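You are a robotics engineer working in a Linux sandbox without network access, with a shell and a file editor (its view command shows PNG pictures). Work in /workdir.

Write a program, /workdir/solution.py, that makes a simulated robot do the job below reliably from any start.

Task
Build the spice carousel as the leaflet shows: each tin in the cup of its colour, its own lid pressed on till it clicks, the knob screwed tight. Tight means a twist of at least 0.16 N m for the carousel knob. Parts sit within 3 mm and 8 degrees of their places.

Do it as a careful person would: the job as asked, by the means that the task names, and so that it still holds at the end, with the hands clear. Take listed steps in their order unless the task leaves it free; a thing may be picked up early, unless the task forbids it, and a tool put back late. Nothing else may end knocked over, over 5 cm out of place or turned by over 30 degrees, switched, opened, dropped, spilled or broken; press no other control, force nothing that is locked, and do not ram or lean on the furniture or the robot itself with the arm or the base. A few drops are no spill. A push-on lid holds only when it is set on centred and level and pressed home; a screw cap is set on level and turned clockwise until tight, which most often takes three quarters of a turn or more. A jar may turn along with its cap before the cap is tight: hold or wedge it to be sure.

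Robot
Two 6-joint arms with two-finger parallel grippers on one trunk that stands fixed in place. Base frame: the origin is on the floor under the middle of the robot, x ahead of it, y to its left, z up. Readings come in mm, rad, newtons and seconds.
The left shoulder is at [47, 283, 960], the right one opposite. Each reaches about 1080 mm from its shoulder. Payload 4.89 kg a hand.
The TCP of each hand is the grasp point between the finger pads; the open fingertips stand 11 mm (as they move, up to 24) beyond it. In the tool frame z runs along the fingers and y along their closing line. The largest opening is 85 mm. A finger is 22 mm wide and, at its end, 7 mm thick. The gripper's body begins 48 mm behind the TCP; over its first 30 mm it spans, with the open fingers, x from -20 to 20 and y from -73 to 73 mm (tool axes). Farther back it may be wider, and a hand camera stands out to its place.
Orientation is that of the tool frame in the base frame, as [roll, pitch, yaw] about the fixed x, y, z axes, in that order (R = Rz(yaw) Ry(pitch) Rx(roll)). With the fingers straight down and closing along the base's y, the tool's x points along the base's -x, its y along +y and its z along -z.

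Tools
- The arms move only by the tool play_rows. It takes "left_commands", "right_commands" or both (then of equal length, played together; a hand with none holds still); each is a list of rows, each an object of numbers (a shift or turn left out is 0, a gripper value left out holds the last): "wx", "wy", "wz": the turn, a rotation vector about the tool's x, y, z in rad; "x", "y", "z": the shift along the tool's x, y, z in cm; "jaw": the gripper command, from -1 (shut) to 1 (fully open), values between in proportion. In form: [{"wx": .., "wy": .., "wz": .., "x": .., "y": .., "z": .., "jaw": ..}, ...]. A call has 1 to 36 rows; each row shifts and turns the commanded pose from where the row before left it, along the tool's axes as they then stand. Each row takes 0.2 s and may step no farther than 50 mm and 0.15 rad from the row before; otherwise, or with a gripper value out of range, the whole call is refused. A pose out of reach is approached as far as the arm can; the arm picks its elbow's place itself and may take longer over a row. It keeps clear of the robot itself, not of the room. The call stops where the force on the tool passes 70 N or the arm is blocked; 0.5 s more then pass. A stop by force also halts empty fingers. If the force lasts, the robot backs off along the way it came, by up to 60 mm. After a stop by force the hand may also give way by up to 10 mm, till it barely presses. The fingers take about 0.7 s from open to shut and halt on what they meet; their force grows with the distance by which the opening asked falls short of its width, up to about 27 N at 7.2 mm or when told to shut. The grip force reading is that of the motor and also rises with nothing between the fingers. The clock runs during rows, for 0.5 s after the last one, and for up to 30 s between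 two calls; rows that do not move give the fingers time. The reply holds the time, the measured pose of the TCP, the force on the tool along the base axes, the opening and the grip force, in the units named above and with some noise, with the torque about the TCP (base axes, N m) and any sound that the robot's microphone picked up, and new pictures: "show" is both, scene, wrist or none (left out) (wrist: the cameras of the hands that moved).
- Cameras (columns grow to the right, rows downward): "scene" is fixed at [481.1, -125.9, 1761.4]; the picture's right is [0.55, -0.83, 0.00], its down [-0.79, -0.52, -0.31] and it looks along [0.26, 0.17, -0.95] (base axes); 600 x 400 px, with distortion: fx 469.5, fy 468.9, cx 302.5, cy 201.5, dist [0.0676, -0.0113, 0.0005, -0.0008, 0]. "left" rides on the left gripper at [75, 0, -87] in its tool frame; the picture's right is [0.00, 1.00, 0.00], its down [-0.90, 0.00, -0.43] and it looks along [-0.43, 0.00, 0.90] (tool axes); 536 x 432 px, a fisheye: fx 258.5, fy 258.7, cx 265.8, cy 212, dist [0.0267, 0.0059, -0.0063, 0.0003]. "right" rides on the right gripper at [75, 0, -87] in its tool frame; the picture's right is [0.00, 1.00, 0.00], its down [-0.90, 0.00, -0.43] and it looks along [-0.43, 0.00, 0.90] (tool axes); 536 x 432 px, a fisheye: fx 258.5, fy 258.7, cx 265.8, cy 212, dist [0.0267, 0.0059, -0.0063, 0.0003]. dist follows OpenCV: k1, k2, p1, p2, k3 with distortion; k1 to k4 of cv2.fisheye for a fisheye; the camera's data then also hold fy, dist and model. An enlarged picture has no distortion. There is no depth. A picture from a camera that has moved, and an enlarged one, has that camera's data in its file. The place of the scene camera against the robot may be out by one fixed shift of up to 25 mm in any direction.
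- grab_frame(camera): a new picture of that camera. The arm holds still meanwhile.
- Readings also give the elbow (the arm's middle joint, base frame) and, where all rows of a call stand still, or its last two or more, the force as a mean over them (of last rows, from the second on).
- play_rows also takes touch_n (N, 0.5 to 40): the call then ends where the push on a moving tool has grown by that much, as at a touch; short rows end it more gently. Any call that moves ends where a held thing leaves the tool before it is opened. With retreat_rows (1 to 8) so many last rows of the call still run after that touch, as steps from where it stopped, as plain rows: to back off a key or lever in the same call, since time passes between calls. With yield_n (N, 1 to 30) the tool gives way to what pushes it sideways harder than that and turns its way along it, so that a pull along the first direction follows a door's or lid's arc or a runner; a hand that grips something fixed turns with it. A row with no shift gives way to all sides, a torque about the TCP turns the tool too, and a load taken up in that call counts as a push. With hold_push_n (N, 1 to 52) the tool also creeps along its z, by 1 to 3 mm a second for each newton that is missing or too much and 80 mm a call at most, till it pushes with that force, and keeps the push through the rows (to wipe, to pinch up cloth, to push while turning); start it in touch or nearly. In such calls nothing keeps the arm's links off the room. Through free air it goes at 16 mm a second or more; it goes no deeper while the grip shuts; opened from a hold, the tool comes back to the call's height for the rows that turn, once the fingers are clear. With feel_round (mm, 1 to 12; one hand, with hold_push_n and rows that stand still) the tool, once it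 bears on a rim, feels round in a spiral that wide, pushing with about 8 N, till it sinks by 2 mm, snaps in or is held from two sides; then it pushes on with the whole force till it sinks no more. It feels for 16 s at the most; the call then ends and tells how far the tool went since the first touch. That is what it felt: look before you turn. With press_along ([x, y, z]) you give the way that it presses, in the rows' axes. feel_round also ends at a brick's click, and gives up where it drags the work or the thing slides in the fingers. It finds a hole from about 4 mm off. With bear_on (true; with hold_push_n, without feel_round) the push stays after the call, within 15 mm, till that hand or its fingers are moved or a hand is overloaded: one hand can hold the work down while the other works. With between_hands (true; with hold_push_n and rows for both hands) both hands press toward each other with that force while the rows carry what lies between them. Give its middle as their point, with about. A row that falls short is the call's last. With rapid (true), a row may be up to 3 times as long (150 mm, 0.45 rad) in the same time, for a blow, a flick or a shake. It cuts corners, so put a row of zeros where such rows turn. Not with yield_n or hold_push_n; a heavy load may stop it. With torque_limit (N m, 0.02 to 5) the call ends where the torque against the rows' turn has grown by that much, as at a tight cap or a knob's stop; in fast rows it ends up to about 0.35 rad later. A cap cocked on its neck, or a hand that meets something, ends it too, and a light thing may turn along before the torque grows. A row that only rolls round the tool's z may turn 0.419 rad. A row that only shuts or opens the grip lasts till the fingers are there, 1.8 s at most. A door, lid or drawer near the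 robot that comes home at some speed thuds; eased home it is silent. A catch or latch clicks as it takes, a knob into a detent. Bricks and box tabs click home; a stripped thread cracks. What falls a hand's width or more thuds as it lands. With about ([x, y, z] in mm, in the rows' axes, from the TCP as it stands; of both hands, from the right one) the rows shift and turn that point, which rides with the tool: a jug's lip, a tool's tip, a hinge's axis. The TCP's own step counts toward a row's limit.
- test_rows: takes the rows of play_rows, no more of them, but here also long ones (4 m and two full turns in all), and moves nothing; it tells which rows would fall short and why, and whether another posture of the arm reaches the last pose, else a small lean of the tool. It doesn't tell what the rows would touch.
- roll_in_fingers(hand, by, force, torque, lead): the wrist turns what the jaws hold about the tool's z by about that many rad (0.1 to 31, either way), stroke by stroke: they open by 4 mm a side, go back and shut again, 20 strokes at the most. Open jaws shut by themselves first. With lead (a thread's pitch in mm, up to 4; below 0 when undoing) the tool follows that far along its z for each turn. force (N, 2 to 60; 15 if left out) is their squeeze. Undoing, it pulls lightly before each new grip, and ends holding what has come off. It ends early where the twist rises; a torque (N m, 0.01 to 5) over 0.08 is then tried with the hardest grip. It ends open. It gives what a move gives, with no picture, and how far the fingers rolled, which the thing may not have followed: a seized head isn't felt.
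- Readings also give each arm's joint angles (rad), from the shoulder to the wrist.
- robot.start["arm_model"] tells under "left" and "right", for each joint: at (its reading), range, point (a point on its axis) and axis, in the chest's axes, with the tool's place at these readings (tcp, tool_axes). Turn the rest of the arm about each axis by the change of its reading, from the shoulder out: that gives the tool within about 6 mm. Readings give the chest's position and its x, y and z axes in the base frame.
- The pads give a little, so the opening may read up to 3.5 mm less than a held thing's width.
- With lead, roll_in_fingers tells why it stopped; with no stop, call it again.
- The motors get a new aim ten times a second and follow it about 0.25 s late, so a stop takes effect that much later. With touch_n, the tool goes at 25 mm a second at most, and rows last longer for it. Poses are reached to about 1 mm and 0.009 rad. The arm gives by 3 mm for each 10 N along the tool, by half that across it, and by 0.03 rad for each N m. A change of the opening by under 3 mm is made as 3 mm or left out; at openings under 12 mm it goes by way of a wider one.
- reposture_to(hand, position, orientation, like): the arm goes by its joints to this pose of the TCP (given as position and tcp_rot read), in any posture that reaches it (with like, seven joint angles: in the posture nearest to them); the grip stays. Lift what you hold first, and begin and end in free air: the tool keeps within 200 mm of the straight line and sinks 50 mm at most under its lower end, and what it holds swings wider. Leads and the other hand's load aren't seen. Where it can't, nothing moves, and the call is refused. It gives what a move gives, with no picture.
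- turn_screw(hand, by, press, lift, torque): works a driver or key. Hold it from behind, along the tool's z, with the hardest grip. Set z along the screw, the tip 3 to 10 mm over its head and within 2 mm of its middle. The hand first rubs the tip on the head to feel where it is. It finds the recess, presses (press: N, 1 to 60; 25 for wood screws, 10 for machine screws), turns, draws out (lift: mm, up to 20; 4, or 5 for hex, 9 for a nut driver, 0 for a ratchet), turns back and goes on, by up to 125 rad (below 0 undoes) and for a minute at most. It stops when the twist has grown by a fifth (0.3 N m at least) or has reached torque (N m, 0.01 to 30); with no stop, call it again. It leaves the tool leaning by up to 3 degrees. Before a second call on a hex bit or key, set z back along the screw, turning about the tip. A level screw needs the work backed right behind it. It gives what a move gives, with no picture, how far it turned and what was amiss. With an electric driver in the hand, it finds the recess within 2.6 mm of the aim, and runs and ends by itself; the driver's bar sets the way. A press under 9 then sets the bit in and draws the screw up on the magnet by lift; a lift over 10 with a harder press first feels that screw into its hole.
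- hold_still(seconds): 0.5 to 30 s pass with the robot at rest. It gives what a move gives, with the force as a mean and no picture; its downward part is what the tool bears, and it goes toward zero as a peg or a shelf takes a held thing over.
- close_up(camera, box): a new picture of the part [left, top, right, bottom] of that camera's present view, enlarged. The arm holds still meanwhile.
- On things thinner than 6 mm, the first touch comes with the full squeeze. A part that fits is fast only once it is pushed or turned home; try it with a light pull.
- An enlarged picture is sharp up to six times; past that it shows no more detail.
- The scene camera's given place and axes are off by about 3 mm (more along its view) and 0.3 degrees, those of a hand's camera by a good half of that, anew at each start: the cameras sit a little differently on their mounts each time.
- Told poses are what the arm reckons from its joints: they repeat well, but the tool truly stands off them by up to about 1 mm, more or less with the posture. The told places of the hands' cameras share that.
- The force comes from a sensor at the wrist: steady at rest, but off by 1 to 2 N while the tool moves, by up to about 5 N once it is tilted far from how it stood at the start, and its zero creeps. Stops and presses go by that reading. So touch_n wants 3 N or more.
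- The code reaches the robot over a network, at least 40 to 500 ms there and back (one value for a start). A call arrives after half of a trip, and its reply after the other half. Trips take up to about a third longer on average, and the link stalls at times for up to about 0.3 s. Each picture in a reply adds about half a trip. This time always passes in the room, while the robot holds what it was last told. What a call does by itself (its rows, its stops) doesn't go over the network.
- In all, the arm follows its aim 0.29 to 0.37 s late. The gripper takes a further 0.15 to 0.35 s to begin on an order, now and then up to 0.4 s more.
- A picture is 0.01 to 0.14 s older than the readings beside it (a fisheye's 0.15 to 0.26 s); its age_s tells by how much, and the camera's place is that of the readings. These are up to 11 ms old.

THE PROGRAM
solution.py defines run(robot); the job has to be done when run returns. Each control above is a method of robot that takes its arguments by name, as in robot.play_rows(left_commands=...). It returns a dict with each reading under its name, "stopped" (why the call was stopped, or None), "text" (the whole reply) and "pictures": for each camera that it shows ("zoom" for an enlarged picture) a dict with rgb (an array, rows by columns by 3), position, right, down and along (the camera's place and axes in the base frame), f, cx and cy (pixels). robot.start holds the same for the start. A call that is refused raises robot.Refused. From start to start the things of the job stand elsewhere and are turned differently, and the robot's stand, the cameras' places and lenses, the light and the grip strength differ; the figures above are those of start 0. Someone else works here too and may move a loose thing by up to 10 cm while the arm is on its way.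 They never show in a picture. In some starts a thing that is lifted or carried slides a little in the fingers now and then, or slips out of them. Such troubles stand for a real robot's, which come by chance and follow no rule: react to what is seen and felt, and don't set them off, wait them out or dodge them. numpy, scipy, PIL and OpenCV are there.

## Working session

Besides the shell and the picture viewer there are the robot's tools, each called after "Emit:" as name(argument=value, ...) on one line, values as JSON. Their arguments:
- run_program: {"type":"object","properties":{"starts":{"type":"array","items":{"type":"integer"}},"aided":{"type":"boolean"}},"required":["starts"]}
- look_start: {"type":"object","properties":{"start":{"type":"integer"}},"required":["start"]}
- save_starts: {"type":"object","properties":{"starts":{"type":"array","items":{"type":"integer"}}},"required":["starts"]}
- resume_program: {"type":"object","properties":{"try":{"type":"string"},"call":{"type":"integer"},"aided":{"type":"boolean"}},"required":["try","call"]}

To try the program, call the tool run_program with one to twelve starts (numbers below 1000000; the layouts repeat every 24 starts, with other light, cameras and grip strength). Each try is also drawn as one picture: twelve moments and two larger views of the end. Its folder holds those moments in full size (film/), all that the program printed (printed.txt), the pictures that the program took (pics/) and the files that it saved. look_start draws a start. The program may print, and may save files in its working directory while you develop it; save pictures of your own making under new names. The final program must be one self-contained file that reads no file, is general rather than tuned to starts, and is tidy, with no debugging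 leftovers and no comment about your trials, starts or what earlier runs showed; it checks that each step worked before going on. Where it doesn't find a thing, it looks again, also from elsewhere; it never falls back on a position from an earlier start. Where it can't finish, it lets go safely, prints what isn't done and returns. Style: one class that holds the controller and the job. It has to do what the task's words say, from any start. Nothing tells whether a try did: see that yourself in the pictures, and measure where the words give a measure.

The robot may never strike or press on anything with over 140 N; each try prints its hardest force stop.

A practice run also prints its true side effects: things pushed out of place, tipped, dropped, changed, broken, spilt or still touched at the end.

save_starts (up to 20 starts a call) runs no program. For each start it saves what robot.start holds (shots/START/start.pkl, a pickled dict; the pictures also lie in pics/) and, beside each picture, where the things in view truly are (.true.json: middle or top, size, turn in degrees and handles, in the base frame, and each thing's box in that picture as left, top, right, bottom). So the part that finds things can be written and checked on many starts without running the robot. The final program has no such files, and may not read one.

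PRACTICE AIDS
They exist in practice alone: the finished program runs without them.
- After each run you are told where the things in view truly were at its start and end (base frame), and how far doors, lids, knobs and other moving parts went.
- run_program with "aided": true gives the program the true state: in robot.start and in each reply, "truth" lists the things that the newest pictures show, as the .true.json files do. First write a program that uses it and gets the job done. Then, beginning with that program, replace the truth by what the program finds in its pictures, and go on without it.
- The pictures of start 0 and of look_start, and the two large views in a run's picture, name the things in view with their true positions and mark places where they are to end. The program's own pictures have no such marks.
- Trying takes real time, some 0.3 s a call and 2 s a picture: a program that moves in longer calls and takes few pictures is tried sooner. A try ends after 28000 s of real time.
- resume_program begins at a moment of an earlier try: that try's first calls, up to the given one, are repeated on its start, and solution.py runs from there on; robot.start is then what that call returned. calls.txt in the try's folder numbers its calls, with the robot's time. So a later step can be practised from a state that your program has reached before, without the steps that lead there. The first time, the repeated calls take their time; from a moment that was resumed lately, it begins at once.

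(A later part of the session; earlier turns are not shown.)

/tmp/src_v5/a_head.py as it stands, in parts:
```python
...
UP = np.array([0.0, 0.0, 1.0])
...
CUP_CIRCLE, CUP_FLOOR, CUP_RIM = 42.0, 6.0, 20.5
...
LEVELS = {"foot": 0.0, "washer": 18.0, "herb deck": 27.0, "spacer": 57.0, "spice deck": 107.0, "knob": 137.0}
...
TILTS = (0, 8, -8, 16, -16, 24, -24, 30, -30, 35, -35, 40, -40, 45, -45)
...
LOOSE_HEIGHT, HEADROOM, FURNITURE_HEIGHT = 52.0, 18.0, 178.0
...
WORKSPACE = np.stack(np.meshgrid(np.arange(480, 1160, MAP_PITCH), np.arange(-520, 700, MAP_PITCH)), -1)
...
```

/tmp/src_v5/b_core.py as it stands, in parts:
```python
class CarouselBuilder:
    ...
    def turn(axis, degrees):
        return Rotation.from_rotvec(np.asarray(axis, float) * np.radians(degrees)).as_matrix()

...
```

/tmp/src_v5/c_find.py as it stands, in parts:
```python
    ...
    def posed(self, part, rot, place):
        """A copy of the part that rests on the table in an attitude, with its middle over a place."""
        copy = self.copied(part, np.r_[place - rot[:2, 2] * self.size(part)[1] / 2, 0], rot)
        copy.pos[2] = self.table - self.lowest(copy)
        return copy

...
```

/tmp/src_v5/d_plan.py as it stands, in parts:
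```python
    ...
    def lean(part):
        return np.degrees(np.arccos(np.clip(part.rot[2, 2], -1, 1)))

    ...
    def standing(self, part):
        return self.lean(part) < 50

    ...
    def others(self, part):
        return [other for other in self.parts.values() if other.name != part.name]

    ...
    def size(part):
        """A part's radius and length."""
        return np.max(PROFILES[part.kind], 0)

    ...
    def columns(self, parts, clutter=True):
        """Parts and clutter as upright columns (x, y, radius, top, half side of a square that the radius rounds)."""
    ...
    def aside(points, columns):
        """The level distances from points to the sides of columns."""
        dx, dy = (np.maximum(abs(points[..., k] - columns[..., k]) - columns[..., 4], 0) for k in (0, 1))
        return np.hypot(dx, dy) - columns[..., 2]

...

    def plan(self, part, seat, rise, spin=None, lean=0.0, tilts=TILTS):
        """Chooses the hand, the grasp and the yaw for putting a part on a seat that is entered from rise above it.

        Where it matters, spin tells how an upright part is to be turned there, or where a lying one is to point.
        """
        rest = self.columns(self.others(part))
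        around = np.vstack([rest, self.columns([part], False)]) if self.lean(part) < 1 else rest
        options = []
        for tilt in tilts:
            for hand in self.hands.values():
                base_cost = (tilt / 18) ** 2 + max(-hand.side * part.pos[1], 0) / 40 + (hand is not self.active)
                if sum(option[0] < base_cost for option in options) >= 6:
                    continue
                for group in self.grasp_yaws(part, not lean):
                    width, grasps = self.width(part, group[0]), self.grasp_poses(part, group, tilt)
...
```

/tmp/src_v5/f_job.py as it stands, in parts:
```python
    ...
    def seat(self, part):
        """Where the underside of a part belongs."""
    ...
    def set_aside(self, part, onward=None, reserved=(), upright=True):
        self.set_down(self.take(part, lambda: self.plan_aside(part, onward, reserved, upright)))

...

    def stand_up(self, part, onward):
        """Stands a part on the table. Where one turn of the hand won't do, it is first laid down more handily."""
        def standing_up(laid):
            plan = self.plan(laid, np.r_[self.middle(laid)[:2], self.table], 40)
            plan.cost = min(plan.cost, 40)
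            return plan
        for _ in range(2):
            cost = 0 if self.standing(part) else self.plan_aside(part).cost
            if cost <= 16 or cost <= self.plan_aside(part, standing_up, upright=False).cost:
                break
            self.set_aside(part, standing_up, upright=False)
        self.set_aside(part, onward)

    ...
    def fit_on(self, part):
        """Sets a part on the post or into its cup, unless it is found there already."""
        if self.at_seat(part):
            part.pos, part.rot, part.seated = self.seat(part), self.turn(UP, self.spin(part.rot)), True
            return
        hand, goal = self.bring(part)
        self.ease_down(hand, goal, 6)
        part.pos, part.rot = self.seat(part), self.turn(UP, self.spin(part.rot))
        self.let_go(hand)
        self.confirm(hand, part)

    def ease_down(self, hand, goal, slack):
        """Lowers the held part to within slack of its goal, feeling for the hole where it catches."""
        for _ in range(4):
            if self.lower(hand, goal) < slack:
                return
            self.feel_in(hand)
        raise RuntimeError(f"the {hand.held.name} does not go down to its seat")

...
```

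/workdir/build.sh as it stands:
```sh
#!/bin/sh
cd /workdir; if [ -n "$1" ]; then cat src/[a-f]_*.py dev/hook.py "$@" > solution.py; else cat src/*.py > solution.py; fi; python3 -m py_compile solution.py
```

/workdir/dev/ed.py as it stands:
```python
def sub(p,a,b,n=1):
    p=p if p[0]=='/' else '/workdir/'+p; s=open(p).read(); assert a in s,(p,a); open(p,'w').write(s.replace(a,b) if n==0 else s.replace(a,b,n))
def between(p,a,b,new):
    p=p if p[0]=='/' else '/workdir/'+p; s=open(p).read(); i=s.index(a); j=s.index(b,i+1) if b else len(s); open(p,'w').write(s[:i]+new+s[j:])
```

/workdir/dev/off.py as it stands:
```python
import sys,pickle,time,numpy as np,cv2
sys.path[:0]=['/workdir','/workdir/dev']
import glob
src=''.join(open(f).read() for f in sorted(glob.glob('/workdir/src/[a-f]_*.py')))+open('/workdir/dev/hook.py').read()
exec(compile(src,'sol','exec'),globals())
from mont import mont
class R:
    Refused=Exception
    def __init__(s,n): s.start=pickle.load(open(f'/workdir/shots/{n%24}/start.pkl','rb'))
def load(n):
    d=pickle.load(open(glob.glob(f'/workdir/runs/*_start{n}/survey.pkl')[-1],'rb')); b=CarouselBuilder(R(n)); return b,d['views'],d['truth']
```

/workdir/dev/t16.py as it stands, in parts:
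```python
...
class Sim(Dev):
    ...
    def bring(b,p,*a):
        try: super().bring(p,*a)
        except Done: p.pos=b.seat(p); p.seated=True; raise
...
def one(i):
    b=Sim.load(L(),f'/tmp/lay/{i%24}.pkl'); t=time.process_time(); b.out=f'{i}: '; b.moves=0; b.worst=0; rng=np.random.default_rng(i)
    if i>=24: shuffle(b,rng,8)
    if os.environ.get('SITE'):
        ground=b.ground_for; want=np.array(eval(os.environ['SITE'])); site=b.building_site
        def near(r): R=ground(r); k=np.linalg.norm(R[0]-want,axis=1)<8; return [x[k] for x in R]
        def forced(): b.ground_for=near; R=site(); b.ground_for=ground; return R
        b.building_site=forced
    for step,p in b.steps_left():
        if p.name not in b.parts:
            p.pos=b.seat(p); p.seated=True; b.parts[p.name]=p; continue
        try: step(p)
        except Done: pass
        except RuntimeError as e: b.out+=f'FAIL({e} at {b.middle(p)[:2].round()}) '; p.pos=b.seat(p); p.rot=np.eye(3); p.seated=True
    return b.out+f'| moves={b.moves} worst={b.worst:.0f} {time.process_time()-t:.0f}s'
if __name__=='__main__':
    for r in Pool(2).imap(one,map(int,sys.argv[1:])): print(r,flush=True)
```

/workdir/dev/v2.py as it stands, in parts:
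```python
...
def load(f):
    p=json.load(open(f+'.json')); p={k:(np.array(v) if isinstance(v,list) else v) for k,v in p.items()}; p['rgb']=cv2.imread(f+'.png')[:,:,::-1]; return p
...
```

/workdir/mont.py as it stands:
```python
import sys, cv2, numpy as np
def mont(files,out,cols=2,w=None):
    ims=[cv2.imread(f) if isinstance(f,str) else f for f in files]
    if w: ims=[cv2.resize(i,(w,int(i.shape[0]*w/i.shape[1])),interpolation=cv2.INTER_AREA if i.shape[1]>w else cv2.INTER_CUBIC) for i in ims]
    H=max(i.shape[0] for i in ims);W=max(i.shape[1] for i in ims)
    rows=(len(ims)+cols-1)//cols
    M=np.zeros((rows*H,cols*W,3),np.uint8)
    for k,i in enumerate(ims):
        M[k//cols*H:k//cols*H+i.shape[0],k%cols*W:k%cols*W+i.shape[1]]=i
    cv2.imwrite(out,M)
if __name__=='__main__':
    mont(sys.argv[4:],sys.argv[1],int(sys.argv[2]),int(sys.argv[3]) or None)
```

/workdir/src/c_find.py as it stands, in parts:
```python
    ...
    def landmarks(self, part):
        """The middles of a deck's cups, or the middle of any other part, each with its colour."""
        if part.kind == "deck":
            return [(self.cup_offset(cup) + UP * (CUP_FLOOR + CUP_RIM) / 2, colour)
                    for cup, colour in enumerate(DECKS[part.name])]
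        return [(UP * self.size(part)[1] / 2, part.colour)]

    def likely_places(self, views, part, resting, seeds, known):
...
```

```bash
cd /workdir/dev && export OMP_NUM_THREADS=1; time python3 t16.py $(seq 24 143) > /tmp/t16_base.txt; grep -c . /tmp/t16_base.txt; grep FAIL /tmp/t16_base.txt | cut -c1-330; grep -o 'moves=[0-9]*' /tmp/t16_base.txt | sort | uniq -c;  grep -o 'worst=[0-9]*' /tmp/t16_base.txt | cut -d= -f2 | sort -n | tail -20 | tr '\n' ' '
```

```text
120
      5 moves=0
     54 moves=1
     42 moves=2
     18 moves=3
      1 moves=4
12 13 13 13 13 13 14 14 14 14 14 15 15 15 15 16 16 17 20 21 
real	8m55.087s
user	17m32.462s
sys	0m5.309s
```

```bash
cd /workdir/dev && export OMP_NUM_THREADS=1 && python3 - <<'E'
from ed import sub
sub('src/d_plan.py','''    def plan(self, part, seat, rise, spin=None, lean=0.0, tilts=TILTS):''','''    def plan(self, part, seat, rise, spin=None, lean=0.0, tilts=TILTS, reserved=()):''',1)
sub('src/d_plan.py','''        rest = self.columns(self.others(part))
        around''','''        rest = np.vstack([self.columns(self.others(part)), *reserved])
        around''',1)
sub('src/f_job.py','''    def stand_up(self, part, onward):''','''    def make_room(self, deck):
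        """Moves those loose parts away that a deck and its tins would shut in."""
        x, y, z = self.seat(deck)
        stack = [(x, y, self.size(deck)[0], z + CUP_FLOOR + LOOSE_HEIGHT, 0)]

        def lifting(posed, reserved=stack):
            return self.plan(posed, posed.pos, 40, None, self.lean(posed), reserved=reserved)
        for part in self.others(deck):
            if not part.seated and lifting(part).cost > lifting(part, ()).cost + 15:
                self.set_aside(part, lifting, stack, self.standing(part))

    def stand_up(self, part, onward):''',1)
sub('src/f_job.py','''            return
        hand, goal = self.bring(part)
        self.ease_down(hand, goal, 6)''','''            return
        if part.kind == "deck":
            self.make_room(part)
        hand, goal = self.bring(part)
        self.ease_down(hand, goal, 6)''',1)
E
time python3 t16.py $(seq 0 23); for s in 762,-16 762,-40 780,-16 744,-16; do SITE=$s python3 t16.py 14; done
```

```text
0: 0[foot [834  13]>[774  32]] 10 6 3 1 0 0 3 2 0 0 1 1 0 7[knob [ 625 -140]>[ 624 -172]] 1 | moves=1 worst=10 14s
1: 1[foot [900  10]>[792  14]] 10 6 1 1 2 2 3 4 0 0 1 2 0 9[knob [ 787 -107]>[ 744 -154]] 2 | moves=1 worst=10 13s
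2: 0[foot [892 100]>[798 104]] 6 8 2 0 8 2 3 1 0 0 1 1 2 8[knob [ 705 -176]>[ 720 -148]] 8[knob [ 720 -148]>[708 -70]] 3 | moves=2 worst=8 19s
3: 1[foot [902  92]>[786 128]] 13 7 1 1 11 1 3 1 1 0 1 1 1 16[knob [ 694 -157]>[738 -70]] 3 | moves=1 worst=16 16s
4: 1[foot [846 -13]>[804  38]] 12 6 1 2 7 1 2 1 2 2 1 2 0 10[knob [ 633 -293]>[ 666 -178]] 5 | moves=1 worst=12 13s
5: 0[washer [791  16]>[726 176]] 3[foot [927 -30]>[762  38]] 6 8 1 2 2 2 3 4 1 2 1 1 0 7[knob [ 767 -247]>[ 732 -214]] 0 | moves=2 worst=8 10s
6: 2[foot [877 -53]>[798 -40]] 5 6 1 0 1 2 4 4 0 1 2 1 1 8[knob [ 735 -244]>[ 768 -214]] 0 | moves=1 worst=8 11s
7: 1[foot [865 -11]>[816 -34]] 8 7 0 1 1 1 2 0 1 1 2 2 2 11[knob [ 680 -331]>[ 660 -249]] 6[knob [ 660 -249]>[ 678 -232]] 2 | moves=2 worst=11 18s
8: 1[foot [866 -13]>[786 -46]] 6 6 0 1 5 2 2 2 0 0 1 1 0 7[knob [ 631 -204]>[ 660 -184]] 0 | moves=1 worst=7 12s
9: 0[foot [811 106]>[774  56]] 5 7 1 1 3 1 3 1 0 0 1 0 0 9[knob [636 -92]>[ 660 -112]] 4 | moves=1 worst=9 13s
10: 0[foot [835  63]>[786  62]] 6 7 2 0 1 1 3 3 0 0 2 1 0 11[knob [ 645 -179]>[ 666 -136]] 4 | moves=1 worst=11 12s
11: 1[foot [868 -11]>[816 -16]] 9 7 1 2 2 0 3 0 1 1 0 1 1 10[knob [ 660 -303]>[ 666 -244]] 4 | moves=1 worst=10 14s
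12: 1[foot [867 -85]>[804 -76]] 13 6 0 1 1 0 2 2 1 1 2 2 1 10[knob [ 661 -378]>[ 666 -244]] 0 | moves=1 worst=13 14s
13: 1[foot [838 -76]>[774 -64]] 7 6 1 2 1 1 2 2 0 1 1 2 0 6[knob [ 662 -372]>[ 666 -244]] 0 | moves=1 worst=7 11s
14: 2[purple tin [787  26]>[ 816 -196]] 0[spacer [748  67]>[678 140]] 1[foot [903  91]>[768  38]] 6 6 2 1 3 1 2 1 1 0 2 1 0 10[knob [846 -59]>[ 768 -136]] 8[knob [ 768 -136]>[ 768 -136]] 1 | moves=4 worst=10 20s
15: 0[foot [854 111]>[810  62]] 5 7 1 0 3 1 3 1 0 0 1 1 0 10[knob [ 720 -167]>[666 -94]] 3 | moves=1 worst=10 14s
16: 1[foot [865 -86]>[822 -82]] 5 6 0 1 1 0 3 1 3 3 1 2 2 11[knob [ 775 -382]>[ 774 -250]] 6[knob [ 774 -250]>[ 774 -250]] 0 | moves=2 worst=11 22s
17: 0[foot [866 129]>[792 122]] 5 8 1 1 0 1 3 2 1 1 2 0 0 5[knob [626 154]>[666 242]] 0 | moves=1 worst=8 13s
18: 1[foot [866 -13]>[810 -16]] 6 7 1 1 1 1 3 1 1 1 1 0 1 12[knob [ 681 -110]>[ 666 -112]] 3 | moves=1 worst=12 17s
19: 0[foot [835 125]>[744  92]] 7 7 0 0 1 2 3 3 0 1 1 1 0 15[knob [ 722 -223]>[ 703 -163]] 10[knob [ 703 -163]>[ 756 -106]] 3 | moves=2 worst=15 16s
20: 1[foot [869 -15]>[804 -10]] 7 6 1 2 1 1 3 1 1 1 1 1 0 8[knob [ 640 -261]>[ 666 -238]] 2 | moves=1 worst=8 15s
21: 0[foot [830  21]>[786   2]] 6 7 1 1 2 2 2 1 0 1 1 1 0 | moves=0 worst=7 11s
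22: 3[foot [923 -28]>[798  20]] 5 6 2 0 1 1 3 1 1 0 1 1 0 12[knob [ 711 -341]>[ 696 -220]] 5 | moves=1 worst=12 12s
23: 0[green lid [757  56]>[702 452]] 1[foot [899  98]>[804  98]] 5 8 2 0 6 1 2 0 0 0 2 1 0 | moves=1 worst=8 10s
14: 2[purple tin [787  26]>[ 816 -196]] 0[spacer [748  67]>[678 116]] 1[foot [903  91]>[762 -10]] 6 7 0 1 3 1 2 6[knob [846 -59]>[ 864 -178]] 2 0 0 1 1 0 12[knob [ 864 -178]>[ 733 -187]] 8[knob [ 733 -187]>[ 732 -178]] 8[knob [ 732 -178]>[ 732 -178]] 0 | moves=6 worst=12 32s
14: 1[yellow tin [ 756 -125]>[ 804 -196]] 1[purple tin [787  26]>[696 104]] 0[washer [701 -94]>[798 104]] 4[knob [846 -59]>[870 433]] 1[foot [903  91]>[768 -40]] 6[washer [798 104]>[834  98]] 6 10 1 0 3 1 2 1 0 0 1 1 0 9[knob [870 433]>[708 206]] 1 | moves=6 worst=10 12s
14: 2[purple tin [787  26]>[ 816 -196]] 3[knob [846 -59]>[870 433]] 1[foot [903  91]>[786 -16]] 6 6 0 1 3 1 2 1 0 0 1 1 0 9[knob [870 433]>[708 206]] 1 | moves=3 worst=9 13s
14: 2[purple tin [787  26]>[ 816 -196]] 0[spacer [748  67]>[678 122]] 1[foot [903  91]>[744 -10]] 6 7 0 1 3 1 2 1 0 0 1 1 0 11[knob [846 -59]>[739 156]] 7[knob [739 156]>[744 164]] 0 | moves=4 worst=11 15s
real	2m53.290s
user	5m40.241s
sys	0m1.302s
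```

```bash
cd /workdir/dev && export OMP_NUM_THREADS=1 && python3 - <<'E'
from ed import sub
sub('src/f_job.py','''                self.set_aside(part, lifting, stack, self.standing(part))''','''                self.stand_up(part, lifting)''',1)
sub('dev/t16.py','''        try: step(p)
''','''        if os.environ.get('BEHIND') and p.name=='washer':
            name=rng.choice(['knob','knob','red tin','yellow tin','orange lid','spacer','green lid','teal tin']); q0=b.parts.get(name)
            if q0 is None: return None
            c=b.kit['foot'].pos[:2]; r0=b.size(q0)[0]+(12 if name=='knob' else 0)
            for _ in range(3000):
                a=rng.uniform(-1.1,1.1); xy=c+rng.uniform(76+r0,125+r0)*np.array([np.cos(a),np.sin(a)]); k=np.round((xy-WORKSPACE[0,0])/3).astype(int)
                q=b.posed(q0,b.turn(UP,rng.uniform(-180,180))@q0.rot,xy)
                if b.ground[k[1],k[0]]>r0+15 and b.aside(xy[None],b.columns(b.others(q0))).min()>r0+15 and xy[0]<915: break
            else: return None
            q0.pos,q0.rot=q.pos,q.rot; b.out+=f'<{name} {xy.round()}> '
        try: step(p)
''',1)
sub('dev/t16.py',"map(int,sys.argv[1:])): print(r,flush=True)","map(int,sys.argv[1:])):\n        if r: print(r,flush=True)",1)
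E
for s in 762,-16; do SITE=$s python3 t16.py 14; done; time BEHIND=1 python3 t16.py $(seq 24 71) > /tmp/t16_b.txt; cut -c1-300 /tmp/t16_b.txt
```

```text
14: 2[purple tin [787  26]>[ 816 -196]] 0[spacer [748  67]>[678 116]] 1[foot [903  91]>[762 -10]] 6 7 0 1 3 1 2 20[knob [846 -59]>[865 113]] 16[knob [865 113]>[864 122]] 1 0 0 1 1 0 0 | moves=4 worst=20 19s
24: 0[foot [844   3]>[756  56]] <knob [887.  92.]> 8 6 0 2 0 1 3 2 0 0 1 1 0 12[knob [887  92]>[691 209]] 4[knob [691 209]>[690 218]] 0 | moves=2 worst=12 18s
25: 1[foot [900  10]>[810  32]] <green lid [899. -54.]> 7 6 1 2 5 4 2 4 0 0 2 2 0 11[knob [ 787 -107]>[ 744 -130]] 6 | moves=1 worst=11 13s
26: 0[foot [892 100]>[798 104]] <knob [869.  26.]> 6 13[knob [869  26]>[708 356]] 8 0 1 4 2 3 3 1 0 2 1 2 0 | moves=1 worst=13 15s
27: 0[green lid [768 127]>[798 428]] 1[foot [902  92]>[798 122]] <knob [906. 172.]> 7[washer [740 -72]>[ 678 -202]] 5 7 1 1 10 0 3 7[knob [906 172]>[ 696 -106]] 7[knob [ 696 -106]>[ 702 -124]] 3 1 0 1 1 1 3 | moves=4 worst=10 15s
28: 1[foot [846 -13]>[798 -16]] <teal tin [903. -12.]> 13 1[teal tin [903 -12]>[ 654 -136]] 6 0 2 1 1 3 0 1 1 1 1 0 7[knob [ 633 -293]>[ 660 -250]] 0 | moves=2 worst=13 13s
29: 0[green lid [850  97]>[852 278]] 3[foot [927 -30]>[762 104]] <yellow tin [886.  85.]> 6[washer [790  15]>[ 828 -106]] 5 6 1 2 1 2 4 1[yellow tin [886  85]>[804 -58]] 3 1 2 2 0 0 10[knob [ 767 -247]>[780 -82]] 4 | moves=4 worst=10 13s
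30: 2[washer [765 -69]>[762 404]] 2[foot [877 -53]>[792 -40]] <knob [876.  43.]> 6 7 2 0 1 2 4 4 0 0 2 1 0 15[knob [876  43]>[775 125]] 13[knob [775 125]>[774 134]] 7 | moves=3 worst=15 24s
31: 0[foot [826   5]>[822  44]] <knob [898. -67.]> 6 6 0 1 2 2 2 8[knob [898 -67]>[ 715 -199]] 5[knob [ 715 -199]>[ 720 -196]] 4 0 0 2 1 2 9[knob [ 720 -196]>[ 654 -220]] 9 | moves=3 worst=9 16s
32: 1[foot [866 -13]>[798 -28]] <spacer [878. -67.]> 6 2[spacer [878 -67]>[666 -76]] 6 0 1 5 2 3 3 0 0 1 1 1 7[knob [ 631 -204]>[ 660 -184]] 0 | moves=2 worst=7 11s
33: 0[foot [879  81]>[774  32]] <orange lid [889.  77.]> 5 7 0 1 2 1 3 1 0 0 1 1 5 8[knob [636 -92]>[ 660 -112]] 1 | moves=1 worst=8 13s
34: 1[foot [895  62]>[804  44]] <teal tin [900.  82.]> 8 7 1 2 3 1 3 3 0 1 1 1 0 11[knob [ 669 -203]>[ 666 -142]] 5 | moves=1 worst=11 9s
35: 0[red tin [789  66]>[660 350]] 1[foot [868  -3]>[810  32]] <teal tin [901. -41.]> 10 7 2 1 4 0 3 0 0 0 0 0 0 8[knob [ 708 -255]>[ 697 -211]] 11[knob [ 697 -211]>[ 684 -136]] 5 | moves=3 worst=11 13s
36: 1[foot [867 -85]>[828 -64]] <teal tin [ 909. -139.]> 6 6 1 1 3 0 2 2 2 2 2 2 2 11[knob [ 661 -378]>[ 666 -244]] 1 | moves=1 worst=11 12s
37: 1[foot [838 -76]>[ 798 -106]] <knob [ 915. -120.]> 8 6 1 2 1 2 2 6[knob [ 915 -120]>[ 666 -208]] 3 1 2 1 3 1 1 | moves=1 worst=8 10s
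38: 2[spacer [748  67]>[ 816 -202]] 1[foot [903  91]>[726  56]] <yellow tin [869.  74.]> 6 6 1 0 2 1 4 3 2 0 1 0 0 12[knob [817 -68]>[ 750 -118]] 8[knob [ 750 -118]>[ 780 -118]] 0 | moves=3 worst=12 23s
39: 0[foot [854 111]>[810  62]] <knob [885. 191.]> 5 7 1 0 3 1 2 0 0 0 1 1 0 7[knob [885 191]>[708 206]] 5[knob [708 206]>[708 206]] 0 | moves=2 worst=7 21s
40: 1[foot [ 868 -110]>[822 -82]] <red tin [892.   4.]> 5 6 0 1 2 0 3 3 4 2 1 2 2 8[knob [ 769 -326]>[ 775 -241]] 6[knob [ 775 -241]>[ 774 -250]] 0 | moves=2 worst=8 19s
41: 2[yellow tin [723 -65]>[792 242]] 0[foot [866 129]>[726 -94]] <orange lid [ 799. -169.]> 5 8 1 0 0 0 2 4[orange lid [ 799 -169]>[750 134]] 1 1 0 0 0 0 5[knob [626 154]>[666 134]] 0 | moves=3 worst=8 11s
42: 1[foot [866 -13]>[810 -16]] <green lid [911. -69.]> 7 7 1 1 1 1 2 1 1 1 1 0 1 12[knob [ 681 -110]>[ 666 -112]] 3 | moves=1 worst=12 15s
43: 0[foot [835 125]>[744  92]] <red tin [836.  47.]> 7[washer [ 615 -113]>[612 194]] 6 8 0 0 2 2 3 1[red tin [836  47]>[630 -28]] 2 1 1 1 1 0 13[knob [ 728 -183]>[ 720 -106]] 3 | moves=3 worst=13 17s
44: 1[foot [871 -77]>[792 -52]] <red tin [907. -35.]> 10 6 1 2 1 1 3 2[red tin [907 -35]>[672  62]] 1 0 1 1 2 1 8[knob [ 677 -223]>[ 666 -196]] 0 | moves=2 worst=10 12s
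45: 0[foot [808  10]>[792 -16]] <orange lid [881.  45.]> 6 6 1 1 1 1 2 2[orange lid [881  45]>[618   2]] 1 0 0 1 1 0 | moves=1 worst=6 12s
46: 3[foot [923 -28]>[810   8]] <green lid [906.  70.]> 5 7 1 0 3 3 3 4 1 0 1 1 0 14[knob [ 711 -341]>[ 696 -220]] 7 | moves=1 worst=14 12s
47: 0[green lid [751  91]>[702 410]] 0[foot [883  90]>[804  98]] <green lid [907.  98.]> 5 0[green lid [907  98]>[702 410]] 7 1 2 1 2 2 3 0 0 3 0 0 | moves=2 worst=7 11s
48: 0[foot [834  13]>[774  44]] <orange lid [901.  46.]> 10 6 2 0 0 0 3 2[orange lid [901  46]>[ 780 -124]] 0 0 0 2 1 1 7[knob [ 644 -156]>[ 660 -130]] 2 | moves=2 worst=10 13s
49: 1[foot [900  10]>[792  14]] <teal tin [894. -78.]> 6 6 1 1 2 1 3 5 0 0 2 1 0 9[knob [ 787 -107]>[ 744 -154]] 2 | moves=1 worst=9 12s
50: 0[orange lid [729  79]>[696 320]] 0[foot [861 112]>[726  62]] <orange lid [845.  98.]> 6 8 1 1 1 1 3 2 0 0 2 1 2 9[knob [ 705 -176]>[ 720 -148]] 7[knob [ 720 -148]>[ 732 -136]] 0 | moves=3 worst=9 17s
51: 0[purple tin [776  16]>[804 410]] 0[foot [879 117]>[804  32]] <spacer [884.  -9.]> 6 1[spacer [884  -9]>[702 -58]] 6 1 1 5 1 2 1 0 0 2 1 0 12[knob [ 699 -163]>[ 696 -142]] 5 | moves=3 worst=12 11s
52: 1[foot [846 -13]>[804 -22]] <knob [911.  48.]> 8[washer [742 -92]>[ 666 -142]] 5 6 0 2 5 1 4 0 1 1 1 2 0 11[knob [911  48]>[690 110]] 4 | moves=2 worst=11 16s
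53: 1[purple tin [783 -43]>[732 164]] 1[washer [791  29]>[ 714 -244]] 1[foot [892  -1]>[768   8]] <spacer [891.  18.]> 6 6 1 1 2 2 2 3 1 1 2 1 0 8[knob [ 789 -229]>[ 738 -172]] 0 | moves=3 worst=8 11s
54: 2[foot [877 -53]>[792 -34]] <knob [870.  47.]> 5 6 2 0 1 2 4 13[knob [870  47]>[883 116]] 7[knob [883 116]>[876 110]] 3 0 0 1 1 0 6 | moves=2 worst=13 22s
55: 0[orange lid [735   6]>[ 654 -208]] 0[foot [847  28]>[786   8]] <teal tin [887. -82.]> 6 6 0 1 3 2 2 0 0 0 2 1 1 9[knob [ 680 -331]>[ 660 -249]] 5[knob [ 660 -249]>[ 678 -232]] 0 | moves=3 worst=9 12s
56: 1[foot [866 -13]>[786 -40]] <red tin [863.  56.]> 6 6 0 2 5 3 2 3 1 0 1 2 0 7[knob [ 631 -204]>[ 660 -184]] 0 | moves=1 worst=7 17s
57: 0[foot [818  94]>[774  56]] <spacer [881.  -8.]> 5 7 1 1 2 1 2 0 0 0 1 0 0 9[knob [636 -79]>[630 -52]] 1 | moves=1 worst=9 18s
58: 0[foot [837  54]>[804  44]] <knob [855. 144.]> 6 6 0 2 3 1 3 2 0 0 2 1 0 11[knob [855 144]>[714 193]] 5[knob [714 193]>[714 194]] 0 | moves=2 worst=11 24s
59: 1[green lid [ 811 -107]>[ 654 -298]] 1[foot [871 -22]>[804 -40]] <teal tin [ 876. -110.]> 9 6 0 1 2 0 3 2 0 1 0 1 1 7[knob [ 730 -241]>[ 702 -214]] 0 | moves=2 worst=9 12s
60: 1[foot [866 -86]>[804 -76]] <teal tin [ 904. -132.]> 6 6 0 1 3 0 2 3 1 1 2 2 1 10[knob [ 661 -378]>[ 666 -244]] 0 | moves=1 worst=10 14s
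61: 1[foot [860 -60]>[786 -34]] <teal tin [879.  10.]> 7 1[teal tin [879  10]>[ 840 -172]] 6 1 2 1 0 2 2 0 1 1 1 0 6[knob [ 720 -315]>[ 666 -244]] 0 | moves=2 worst=7 11s
62: 1[foot [903  91]>[804  44]] <green lid [909.  12.]> 7 2[green lid [909  12]>[690 -58]] 6 1 0 2 0 3 1 1 0 2 1 0 12[knob [846 -59]>[ 774 -130]] 10[knob [ 774 -130]>[ 708 -100]] 4 | moves=3 worst=12 18s
63: 0[foot [854 111]>[822 110]] <red tin [883. 207.]> 5 7 1 0 3 0 3 3 2 0 1 2 0 14[knob [ 759 -152]>[666 -70]] 2 | moves=1 worst=14 14s
64: 1[foot [ 836 -106]>[822 -82]] <spacer [890.  20.]> 5 6 0 2 0 0 3 2 2 2 1 3 1 7[knob [ 775 -318]>[ 660 -154]] 0 | moves=1 worst=7 13s
65: 0[foot [871 136]>[798 116]] <knob [885. 177.]> 5 8 2 0 0 0 3 13[knob [885 177]>[666 212]] 5[knob [666 212]>[666 212]] 0 1 0 2 0 0 0 | moves=2 worst=13 21s
66: 1[foot [866 -13]>[822  86]] <yellow tin [908. -14.]> 6 7 5 1 9 0 2 1 1 0 4 1 0 8[knob [ 703 -199]>[ 715 -163]] 10[knob [ 715 -163]>[ 678 -142]] 5 | moves=2 worst=10 16s
67: 0[foot [835 125]>[738 110]] <red tin [836.  89.]> 11[washer [689 -60]>[612 194]] 5 7 1 1 2 2 3 1[red tin [836  89]>[636 -28]] 0 1 1 1 1 0 14[knob [ 722 -223]>[ 703 -163]] 10[knob [ 703 -163]>[ 756 -106]] 4 | moves=4 worst=14 28s
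68: 1[foot [869 -15]>[792 -16]] <orange lid [874.  44.]> 6 2[orange lid [874  44]>[660 200]] 6 2 2 1 1 3 5 1 1 1 1 0 6[knob [ 640 -261]>[ 666 -238]] 0 | moves=2 worst=6 12s
69: 1[foot [845 -16]>[780   8]] <yellow tin [885. -69.]> 6 6 1 1 1 1 2 3 0 0 3 1 0 | moves=0 worst=6 10s
70: 1[foot [857  -4]>[798  20]] <knob [859. -66.]> 6 7 0 1 1 1 3 5 1 0 1 1 0 10[knob [859 -66]>[720 176]] 1 | moves=1 worst=10 12s
real	6m1.918s
user	11m43.767s
sys	0m2.757s
```

```bash
cd /workdir/dev && export OMP_NUM_THREADS=1 && python3 - <<'E'
from ed import sub
sub('src/f_job.py','''        """Moves those loose parts away that a deck and its tins would shut in."""
        x, y, z = self.seat(deck)
        stack = [(x, y, self.size(deck)[0], z + CUP_FLOOR + LOOSE_HEIGHT, 0)]

        def lifting(posed, reserved=stack):''','''        """Before a deck goes on, moves those loose parts away that the finished carousel would shut in."""
        top = self.table + LEVELS["spice deck"] + CUP_FLOOR + LOOSE_HEIGHT
        carousel = [(*self.seat(deck)[:2], self.size(deck)[0], top, 0)]

        def lifting(posed, reserved=carousel):''',1)
E
for s in 762,-16; do SITE=$s python3 t16.py 14; done; python3 t16.py $(seq 0 23) | cut -c1-260;  BEHIND=1 python3 t16.py 24 26 27 30 31 37 39 52 54 58 65 70 | cut -c1-260
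```

```text
14: 2[purple tin [787  26]>[ 816 -196]] 0[spacer [748  67]>[678 116]] 1[foot [903  91]>[762 -10]] 6 12[knob [846 -59]>[872 109]] 8[knob [872 109]>[858 110]] 6[knob [858 110]>[858 110]] 8 0 1 3 1 2 1 0 0 1 1 0 0 | moves=5 worst=12 19s
0: 0[foot [834  13]>[774  32]] 10 6 3 1 0 0 3 2 0 0 1 1 0 7[knob [ 625 -140]>[ 624 -172]] 1 | moves=1 worst=10 13s
1: 1[foot [900  10]>[792  14]] 10 6 1 1 2 2 3 4 0 0 1 2 0 9[knob [ 787 -107]>[ 744 -154]] 2 | moves=1 worst=10 13s
2: 0[foot [892 100]>[798 104]] 6 8 2 0 8 2 3 1 0 0 1 1 2 8[knob [ 705 -176]>[ 720 -148]] 8[knob [ 720 -148]>[708 -70]] 3 | moves=2 worst=8 19s
3: 1[foot [902  92]>[786 128]] 13 7 1 1 11 1 3 1 1 0 1 1 1 16[knob [ 694 -157]>[738 -70]] 3 | moves=1 worst=16 15s
4: 1[foot [846 -13]>[804  38]] 12 6 1 2 7 1 2 1 2 2 1 2 0 10[knob [ 633 -293]>[ 666 -178]] 5 | moves=1 worst=12 13s
5: 0[washer [791  16]>[726 176]] 3[foot [927 -30]>[762  38]] 6 8 1 2 2 2 3 4 1 2 1 1 0 7[knob [ 767 -247]>[ 732 -214]] 0 | moves=2 worst=8 11s
6: 2[foot [877 -53]>[798 -40]] 5 6 1 0 1 2 4 4 0 1 2 1 1 8[knob [ 735 -244]>[ 768 -214]] 0 | moves=1 worst=8 11s
7: 1[foot [865 -11]>[816 -34]] 8 7 0 1 1 1 2 0 1 1 2 2 2 11[knob [ 680 -331]>[ 660 -249]] 6[knob [ 660 -249]>[ 678 -232]] 2 | moves=2 worst=11 21s
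8: 1[foot [866 -13]>[786 -46]] 6 6 0 1 5 2 2 2 0 0 1 1 0 7[knob [ 631 -204]>[ 660 -184]] 0 | moves=1 worst=7 15s
9: 0[foot [811 106]>[774  56]] 5 7 1 1 3 1 3 1 0 0 1 0 0 9[knob [636 -92]>[ 660 -112]] 4 | moves=1 worst=9 13s
10: 0[foot [835  63]>[786  62]] 6 7 2 0 1 1 3 3 0 0 2 1 0 11[knob [ 645 -179]>[ 666 -136]] 4 | moves=1 worst=11 12s
11: 1[foot [868 -11]>[816 -16]] 9 7 1 2 2 0 3 0 1 1 0 1 1 10[knob [ 660 -303]>[ 666 -244]] 4 | moves=1 worst=10 13s
12: 1[foot [867 -85]>[804 -76]] 13 6 0 1 1 0 2 2 1 1 2 2 1 10[knob [ 661 -378]>[ 666 -244]] 0 | moves=1 worst=13 13s
13: 1[foot [838 -76]>[774 -64]] 7 6 1 2 1 1 2 2 0 1 1 2 0 6[knob [ 662 -372]>[ 666 -244]] 0 | moves=1 worst=7 10s
14: 2[purple tin [787  26]>[ 816 -196]] 0[spacer [748  67]>[678 140]] 1[foot [903  91]>[768  38]] 6 6 2 1 3 1 2 1 1 0 2 1 0 10[knob [846 -59]>[ 768 -136]] 8[knob [ 768 -136]>[ 768 -136]] 1 | moves=4 worst=10 16s
15: 0[foot [854 111]>[810  62]] 5 7 1 0 3 1 3 1 0 0 1 1 0 10[knob [ 720 -167]>[666 -94]] 3 | moves=1 worst=10 11s
16: 1[foot [865 -86]>[822 -82]] 5 6 0 1 1 0 3 1 3 3 1 2 2 11[knob [ 775 -382]>[ 774 -250]] 6[knob [ 774 -250]>[ 774 -250]] 0 | moves=2 worst=11 19s
17: 0[foot [866 129]>[792 122]] 5 8 1 1 0 1 3 2 1 1 2 0 0 5[knob [626 154]>[666 242]] 0 | moves=1 worst=8 12s
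18: 1[foot [866 -13]>[810 -16]] 6 7 1 1 1 1 3 1 1 1 1 0 1 12[knob [ 681 -110]>[ 666 -112]] 3 | moves=1 worst=12 14s
19: 0[foot [835 125]>[744  92]] 7 7 0 0 1 2 3 3 0 1 1 1 0 15[knob [ 722 -223]>[ 703 -163]] 10[knob [ 703 -163]>[ 756 -106]] 3 | moves=2 worst=15 16s
20: 1[foot [869 -15]>[804 -10]] 7 6 1 2 1 1 3 1 1 1 1 1 0 8[knob [ 640 -261]>[ 666 -238]] 2 | moves=1 worst=8 12s
21: 0[foot [830  21]>[786   2]] 6 7 1 1 2 2 2 1 0 1 1 1 0 | moves=0 worst=7 9s
22: 3[foot [923 -28]>[798  20]] 5 6 2 0 1 1 3 1 1 0 1 1 0 12[knob [ 711 -341]>[ 696 -220]] 5 | moves=1 worst=12 11s
23: 0[green lid [757  56]>[702 452]] 1[foot [899  98]>[804  98]] 5 8 2 0 6 1 2 0 0 0 2 1 0 | moves=1 worst=8 8s
24: 0[foot [844   3]>[756  56]] <knob [887.  92.]> 8 6 0 2 0 1 3 2 0 0 1 1 0 12[knob [887  92]>[691 209]] 4[knob [691 209]>[690 218]] 0 | moves=2 worst=12 17s
26: 0[foot [892 100]>[798 104]] <knob [869.  26.]> 6 13[knob [869  26]>[708 356]] 8 0 1 4 2 3 3 1 0 2 1 2 0 | moves=1 worst=13 15s
27: 0[green lid [768 127]>[798 428]] 1[foot [902  92]>[798 122]] <knob [906. 172.]> 7[washer [740 -72]>[ 678 -202]] 5 11[knob [906 172]>[937 166]] 11[knob [937 166]>[702 -22]] 8 1 1 10 0 3 3 2 0 1 1 1 1 | moves=4 worst=11 19s
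30: 2[washer [765 -69]>[762 404]] 2[foot [877 -53]>[792 -40]] <knob [876.  43.]> 6 7 2 0 1 2 4 4 0 0 2 1 0 15[knob [876  43]>[775 125]] 13[knob [775 125]>[774 134]] 7 | moves=3 worst=15 22s
31: 0[foot [826   5]>[822  44]] <knob [898. -67.]> 6 5[knob [898 -67]>[ 667 -187]] 4[knob [ 667 -187]>[ 666 -178]] 6 0 1 2 2 2 3 0 0 2 1 2 6 | moves=2 worst=6 15s
37: 1[foot [838 -76]>[ 798 -106]] <knob [ 915. -120.]> 8 6[knob [ 915 -120]>[ 780 -256]] 6 0 3 0 2 2 3 2 1 1 3 1 1 | moves=1 worst=8 11s
39: 0[foot [854 111]>[810  62]] <knob [885. 191.]> 5 7 1 0 3 1 2 0 0 0 1 1 0 7[knob [885 191]>[708 206]] 5[knob [708 206]>[708 206]] 0 | moves=2 worst=7 19s
52: 1[foot [846 -13]>[804 -22]] <knob [911.  48.]> 8[washer [742 -92]>[ 666 -142]] 5 6 0 2 5 1 4 0 1 1 1 2 0 11[knob [911  48]>[690 110]] 4 | moves=2 worst=11 16s
54: 2[foot [877 -53]>[792 -34]] <knob [870.  47.]> 5 19[knob [870  47]>[870 362]] 7[knob [870 362]>[924  68]] 7 2 0 1 2 4 4 0 0 1 1 0 7[knob [924  68]>[780 122]] 6 | moves=3 worst=19 32s
58: 0[foot [837  54]>[804  44]] <knob [855. 144.]> 6 6 0 2 3 1 3 2 0 0 2 1 0 11[knob [855 144]>[714 193]] 5[knob [714 193]>[714 194]] 0 | moves=2 worst=11 21s
65: 0[foot [871 136]>[798 116]] <knob [885. 177.]> 5 7[knob [885 177]>[ 667 -145]] 7[knob [ 667 -145]>[ 666 -154]] 7 2 0 0 0 3 0 1 0 2 0 0 4 | moves=2 worst=7 14s
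70: 1[foot [857  -4]>[798  20]] <knob [859. -66.]> 6 7 0 1 1 1 3 5 1 0 1 1 0 10[knob [859 -66]>[720 176]] 1 | moves=1 worst=10 14s
```

```bash
cd /workdir && ./build.sh && awk 'length>120' solution.py && diff /tmp/final_v3.py solution.py; cp solution.py /tmp/final_v4.py; rm -rf /tmp/src_v6; cp -r src /tmp/src_v6
```

```text
1064c1064
<     def plan(self, part, seat, rise, spin=None, lean=0.0, tilts=TILTS):
---
>     def plan(self, part, seat, rise, spin=None, lean=0.0, tilts=TILTS, reserved=()):
1069c1069
<         rest = self.columns(self.others(part))
---
>         rest = np.vstack([self.columns(self.others(part)), *reserved])
1374a1375,1385
>     def make_room(self, deck):
>         """Before a deck goes on, moves those loose parts away that the finished carousel would shut in."""
>         top = self.table + LEVELS["spice deck"] + CUP_FLOOR + LOOSE_HEIGHT
>         carousel = [(*self.seat(deck)[:2], self.size(deck)[0], top, 0)]
> 
>         def lifting(posed, reserved=carousel):
>             return self.plan(posed, posed.pos, 40, None, self.lean(posed), reserved=reserved)
>         for part in self.others(deck):
>             if not part.seated and lifting(part).cost > lifting(part, ()).cost + 15:
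>                 self.stand_up(part, lifting)
> 
1424a1436,1437
>         if part.kind == "deck":
>             self.make_room(part)
```

Emit:
run_program(starts=[14])

```text
start 14: the program ran to its end; ended at 1029 s after 402 calls; force stops 0; side effects: none; picture: runs/033_start14/film.png
truly, at the start (base frame, mm): carousel foot middle [903.0, 93.0, 816.0], turned -91.0 degrees; thrust washer middle [698.0, -93.0, 744.0], turned 27.0 degrees; spacer tube middle [746.0, 68.0, 765.0], turned -48.0 degrees; herb deck middle [937.0, -138.0, 755.0], turned -143.0 degrees; thyme tin middle [767.0, 445.0, 764.0], turned 127.0 degrees; sage tin middle [698.0, -207.0, 766.0], turned -122.0 degrees; basil tin middle [784.0, 27.0, 766.0], turned 129.0 degrees; spice deck middle [936.0, 308.0, 755.0], turned -74.0 degrees; chili tin middle [749.0, 162.0, 764.0], turned -66.0 degrees; annatto tin middle [748.0, 339.0, 764.0], turned 42.0 degrees; mustard tin middle [753.0, -124.0, 766.0], turned -135.0 degrees; green tin lid middle [810.0, 221.0, 746.0], turned 47.0 degrees; red tin lid middle [697.0, 233.0, 746.0], turned -142.0 degrees; orange tin lid middle [656.0, 304.0, 746.0], turned -49.0 degrees; carousel knob middle [843.0, -58.0, 754.0], turned 70.0 degrees; thumb nut middle [736.0, 560.0, 751.0], turned -91.0 degrees
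truly, at the end (base frame, mm): carousel foot middle [760.0, -24.0, 816.0], turned -117.0 degrees; thrust washer middle [761.0, -24.0, 762.0], turned 0.0 degrees; spacer tube middle [760.0, -24.0, 822.0], turned -71.0 degrees; herb deck middle [761.0, -24.0, 782.0], turned -150.0 degrees; thyme tin middle [740.0, 12.0, 797.0], turned 103.0 degrees; sage tin middle [740.0, -61.0, 799.0], turned -56.0 degrees; basil tin middle [804.0, -25.0, 799.0], turned 145.0 degrees; spice deck middle [760.0, -23.0, 862.0], turned -150.0 degrees; chili tin middle [719.0, -24.0, 877.0], turned -90.0 degrees; annatto tin middle [781.0, -60.0, 877.0], turned 18.0 degrees; mustard tin middle [782.0, 12.0, 879.0], turned -158.0 degrees; green tin lid middle [740.0, 12.0, 819.0], turned 23.0 degrees; red tin lid middle [719.0, -24.0, 899.0], turned -166.0 degrees; orange tin lid middle [781.0, -60.0, 899.0], turned -74.0 degrees; carousel knob middle [760.0, -24.0, 910.0], turned 15.0 degrees; thumb nut middle [736.0, 560.0, 751.0], turned -91.0 degrees
Mishap at the step with the herb deck: the knob is not where it was seen.
The knob bears a twist of 0.29 N m.
The carousel is built.
```

View /workdir/runs/033_start14/film.png

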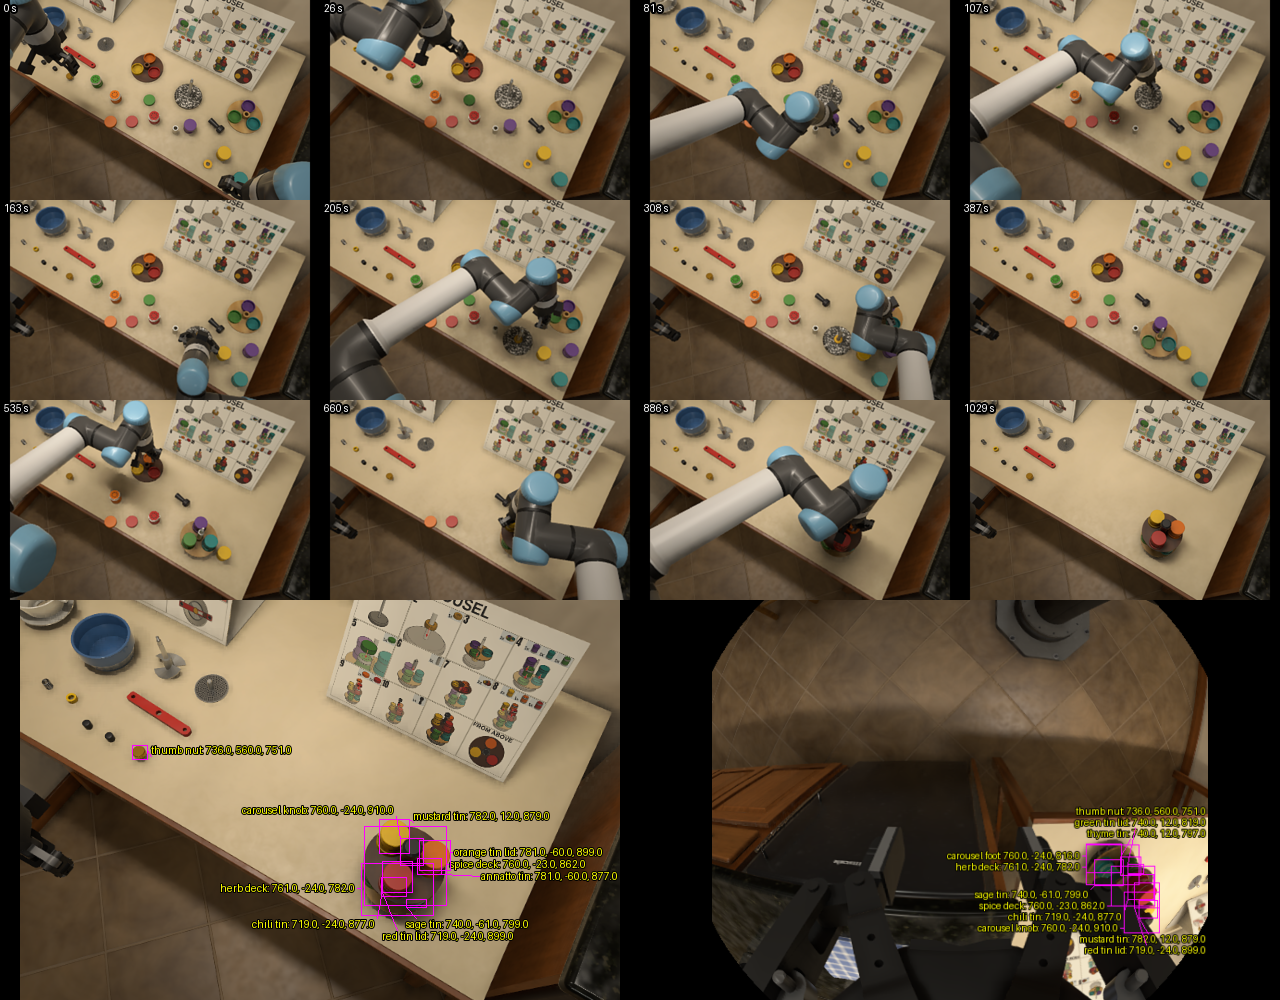

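```bash
cd /workdir/runs/033_start14 && awk '$2>175 && $2<300' calls.txt | tr '\n' ';' | cut -c1-1500; echo; python3 - <<'E'
import glob,json
for f in sorted(glob.glob('pics/*_zoom.json'))[12:36]:
    j=json.load(open(f)); print(f[-14:],j['position'],j['f'])
E
```

```text
78 184.7 s play_rows;79 189.4 s play_rows;80 195.0 s play_rows;81 195.2 s close_up;82 197.1 s play_rows;83 200.5 s play_rows;84 202.3 s play_rows;85 205.4 s play_rows;86 208.4 s play_rows;87 208.7 s close_up;88 210.2 s play_rows;89 214.0 s play_rows;90 215.9 s play_rows;91 217.3 s play_rows;92 219.0 s play_rows;93 219.2 s close_up;94 220.4 s play_rows;95 222.1 s play_rows;96 226.9 s play_rows;97 230.9 s play_rows;98 231.2 s close_up;99 233.6 s play_rows;100 233.8 s close_up;101 236.2 s play_rows;102 236.4 s close_up;103 238.2 s play_rows;104 241.3 s play_rows;105 246.1 s play_rows;106 246.4 s close_up;107 248.8 s play_rows;108 249.0 s close_up;109 251.5 s play_rows;110 251.7 s close_up;111 254.1 s play_rows;112 254.3 s close_up;113 256.8 s play_rows;114 257.0 s close_up;115 275.4 s play_rows;116 275.6 s close_up;117 279.0 s play_rows;118 279.2 s close_up;119 282.5 s play_rows;120 282.8 s close_up;121 291.9 s play_rows;122 296.7 s play_rows;

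/052_zoom.json [712.2, -145.9, 878.3] 854.5
/057_zoom.json [813.9, 143.3, 996.5] 439.7
/064_zoom.json [666.7, 28.7, 1007.9] 353.6
/072_zoom.json [666.4, 29.5, 996.8] 441.8
/077_zoom.json [579.8, -114.1, 850.7] 1337.9
/084_zoom.json [646.4, -89.8, 954.7] 322.9
/085_zoom.json [646.3, -89.8, 954.6] 1169.9
/088_zoom.json [640.3, -43.6, 943.0] 1168.7
/098_zoom.json [640.0, -43.3, 952.4] 1359.4
/104_zoom.json [827.2, 16.9, 912.9] 875.6
/111_zoom.json [831.8, 178.9, 899.3] 573.1
/118_zoom.json [851.7, 181.1, 895.8] 832.5
/124_zoom.json [626.0, -99.2, 1158.4] 370.0
/126_zoom.json [709.7, -224.2, 1141.0] 345.5
/128_zoom.json [625.6, -348.6, 1157.8] 368.4
/133_zoom.json [708.9, 23.9, 1138.6] 341.5
/135_zoom.json [625.0, 149.2, 1156.6] 365.8
/137_zoom.json [708.5, 274.3, 1138.6] 342.9
/139_zoom.json [625.4, 399.3, 1157.1] 368.4
/141_zoom.json [708.8, 523.9, 1139.5] 342.9
/144_zoom.json [908.9, 224.9, 934.1] 716.9
/146_zoom.json [772.3, 175.6, 934.2] 721.2
/148_zoom.json [772.5, 31.5, 933.4] 716.0
/153_zoom.json [852.2, -66.7, 871.0] 443.6
```

```bash
cd /workdir && P=runs/033_start14/pics; python3 mont.py pics/m1.png 3 400 $P/104_zoom.png $P/111_zoom.png $P/118_zoom.png $P/144_zoom.png $P/146_zoom.png $P/148_zoom.png
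```

```text
(no output)
```

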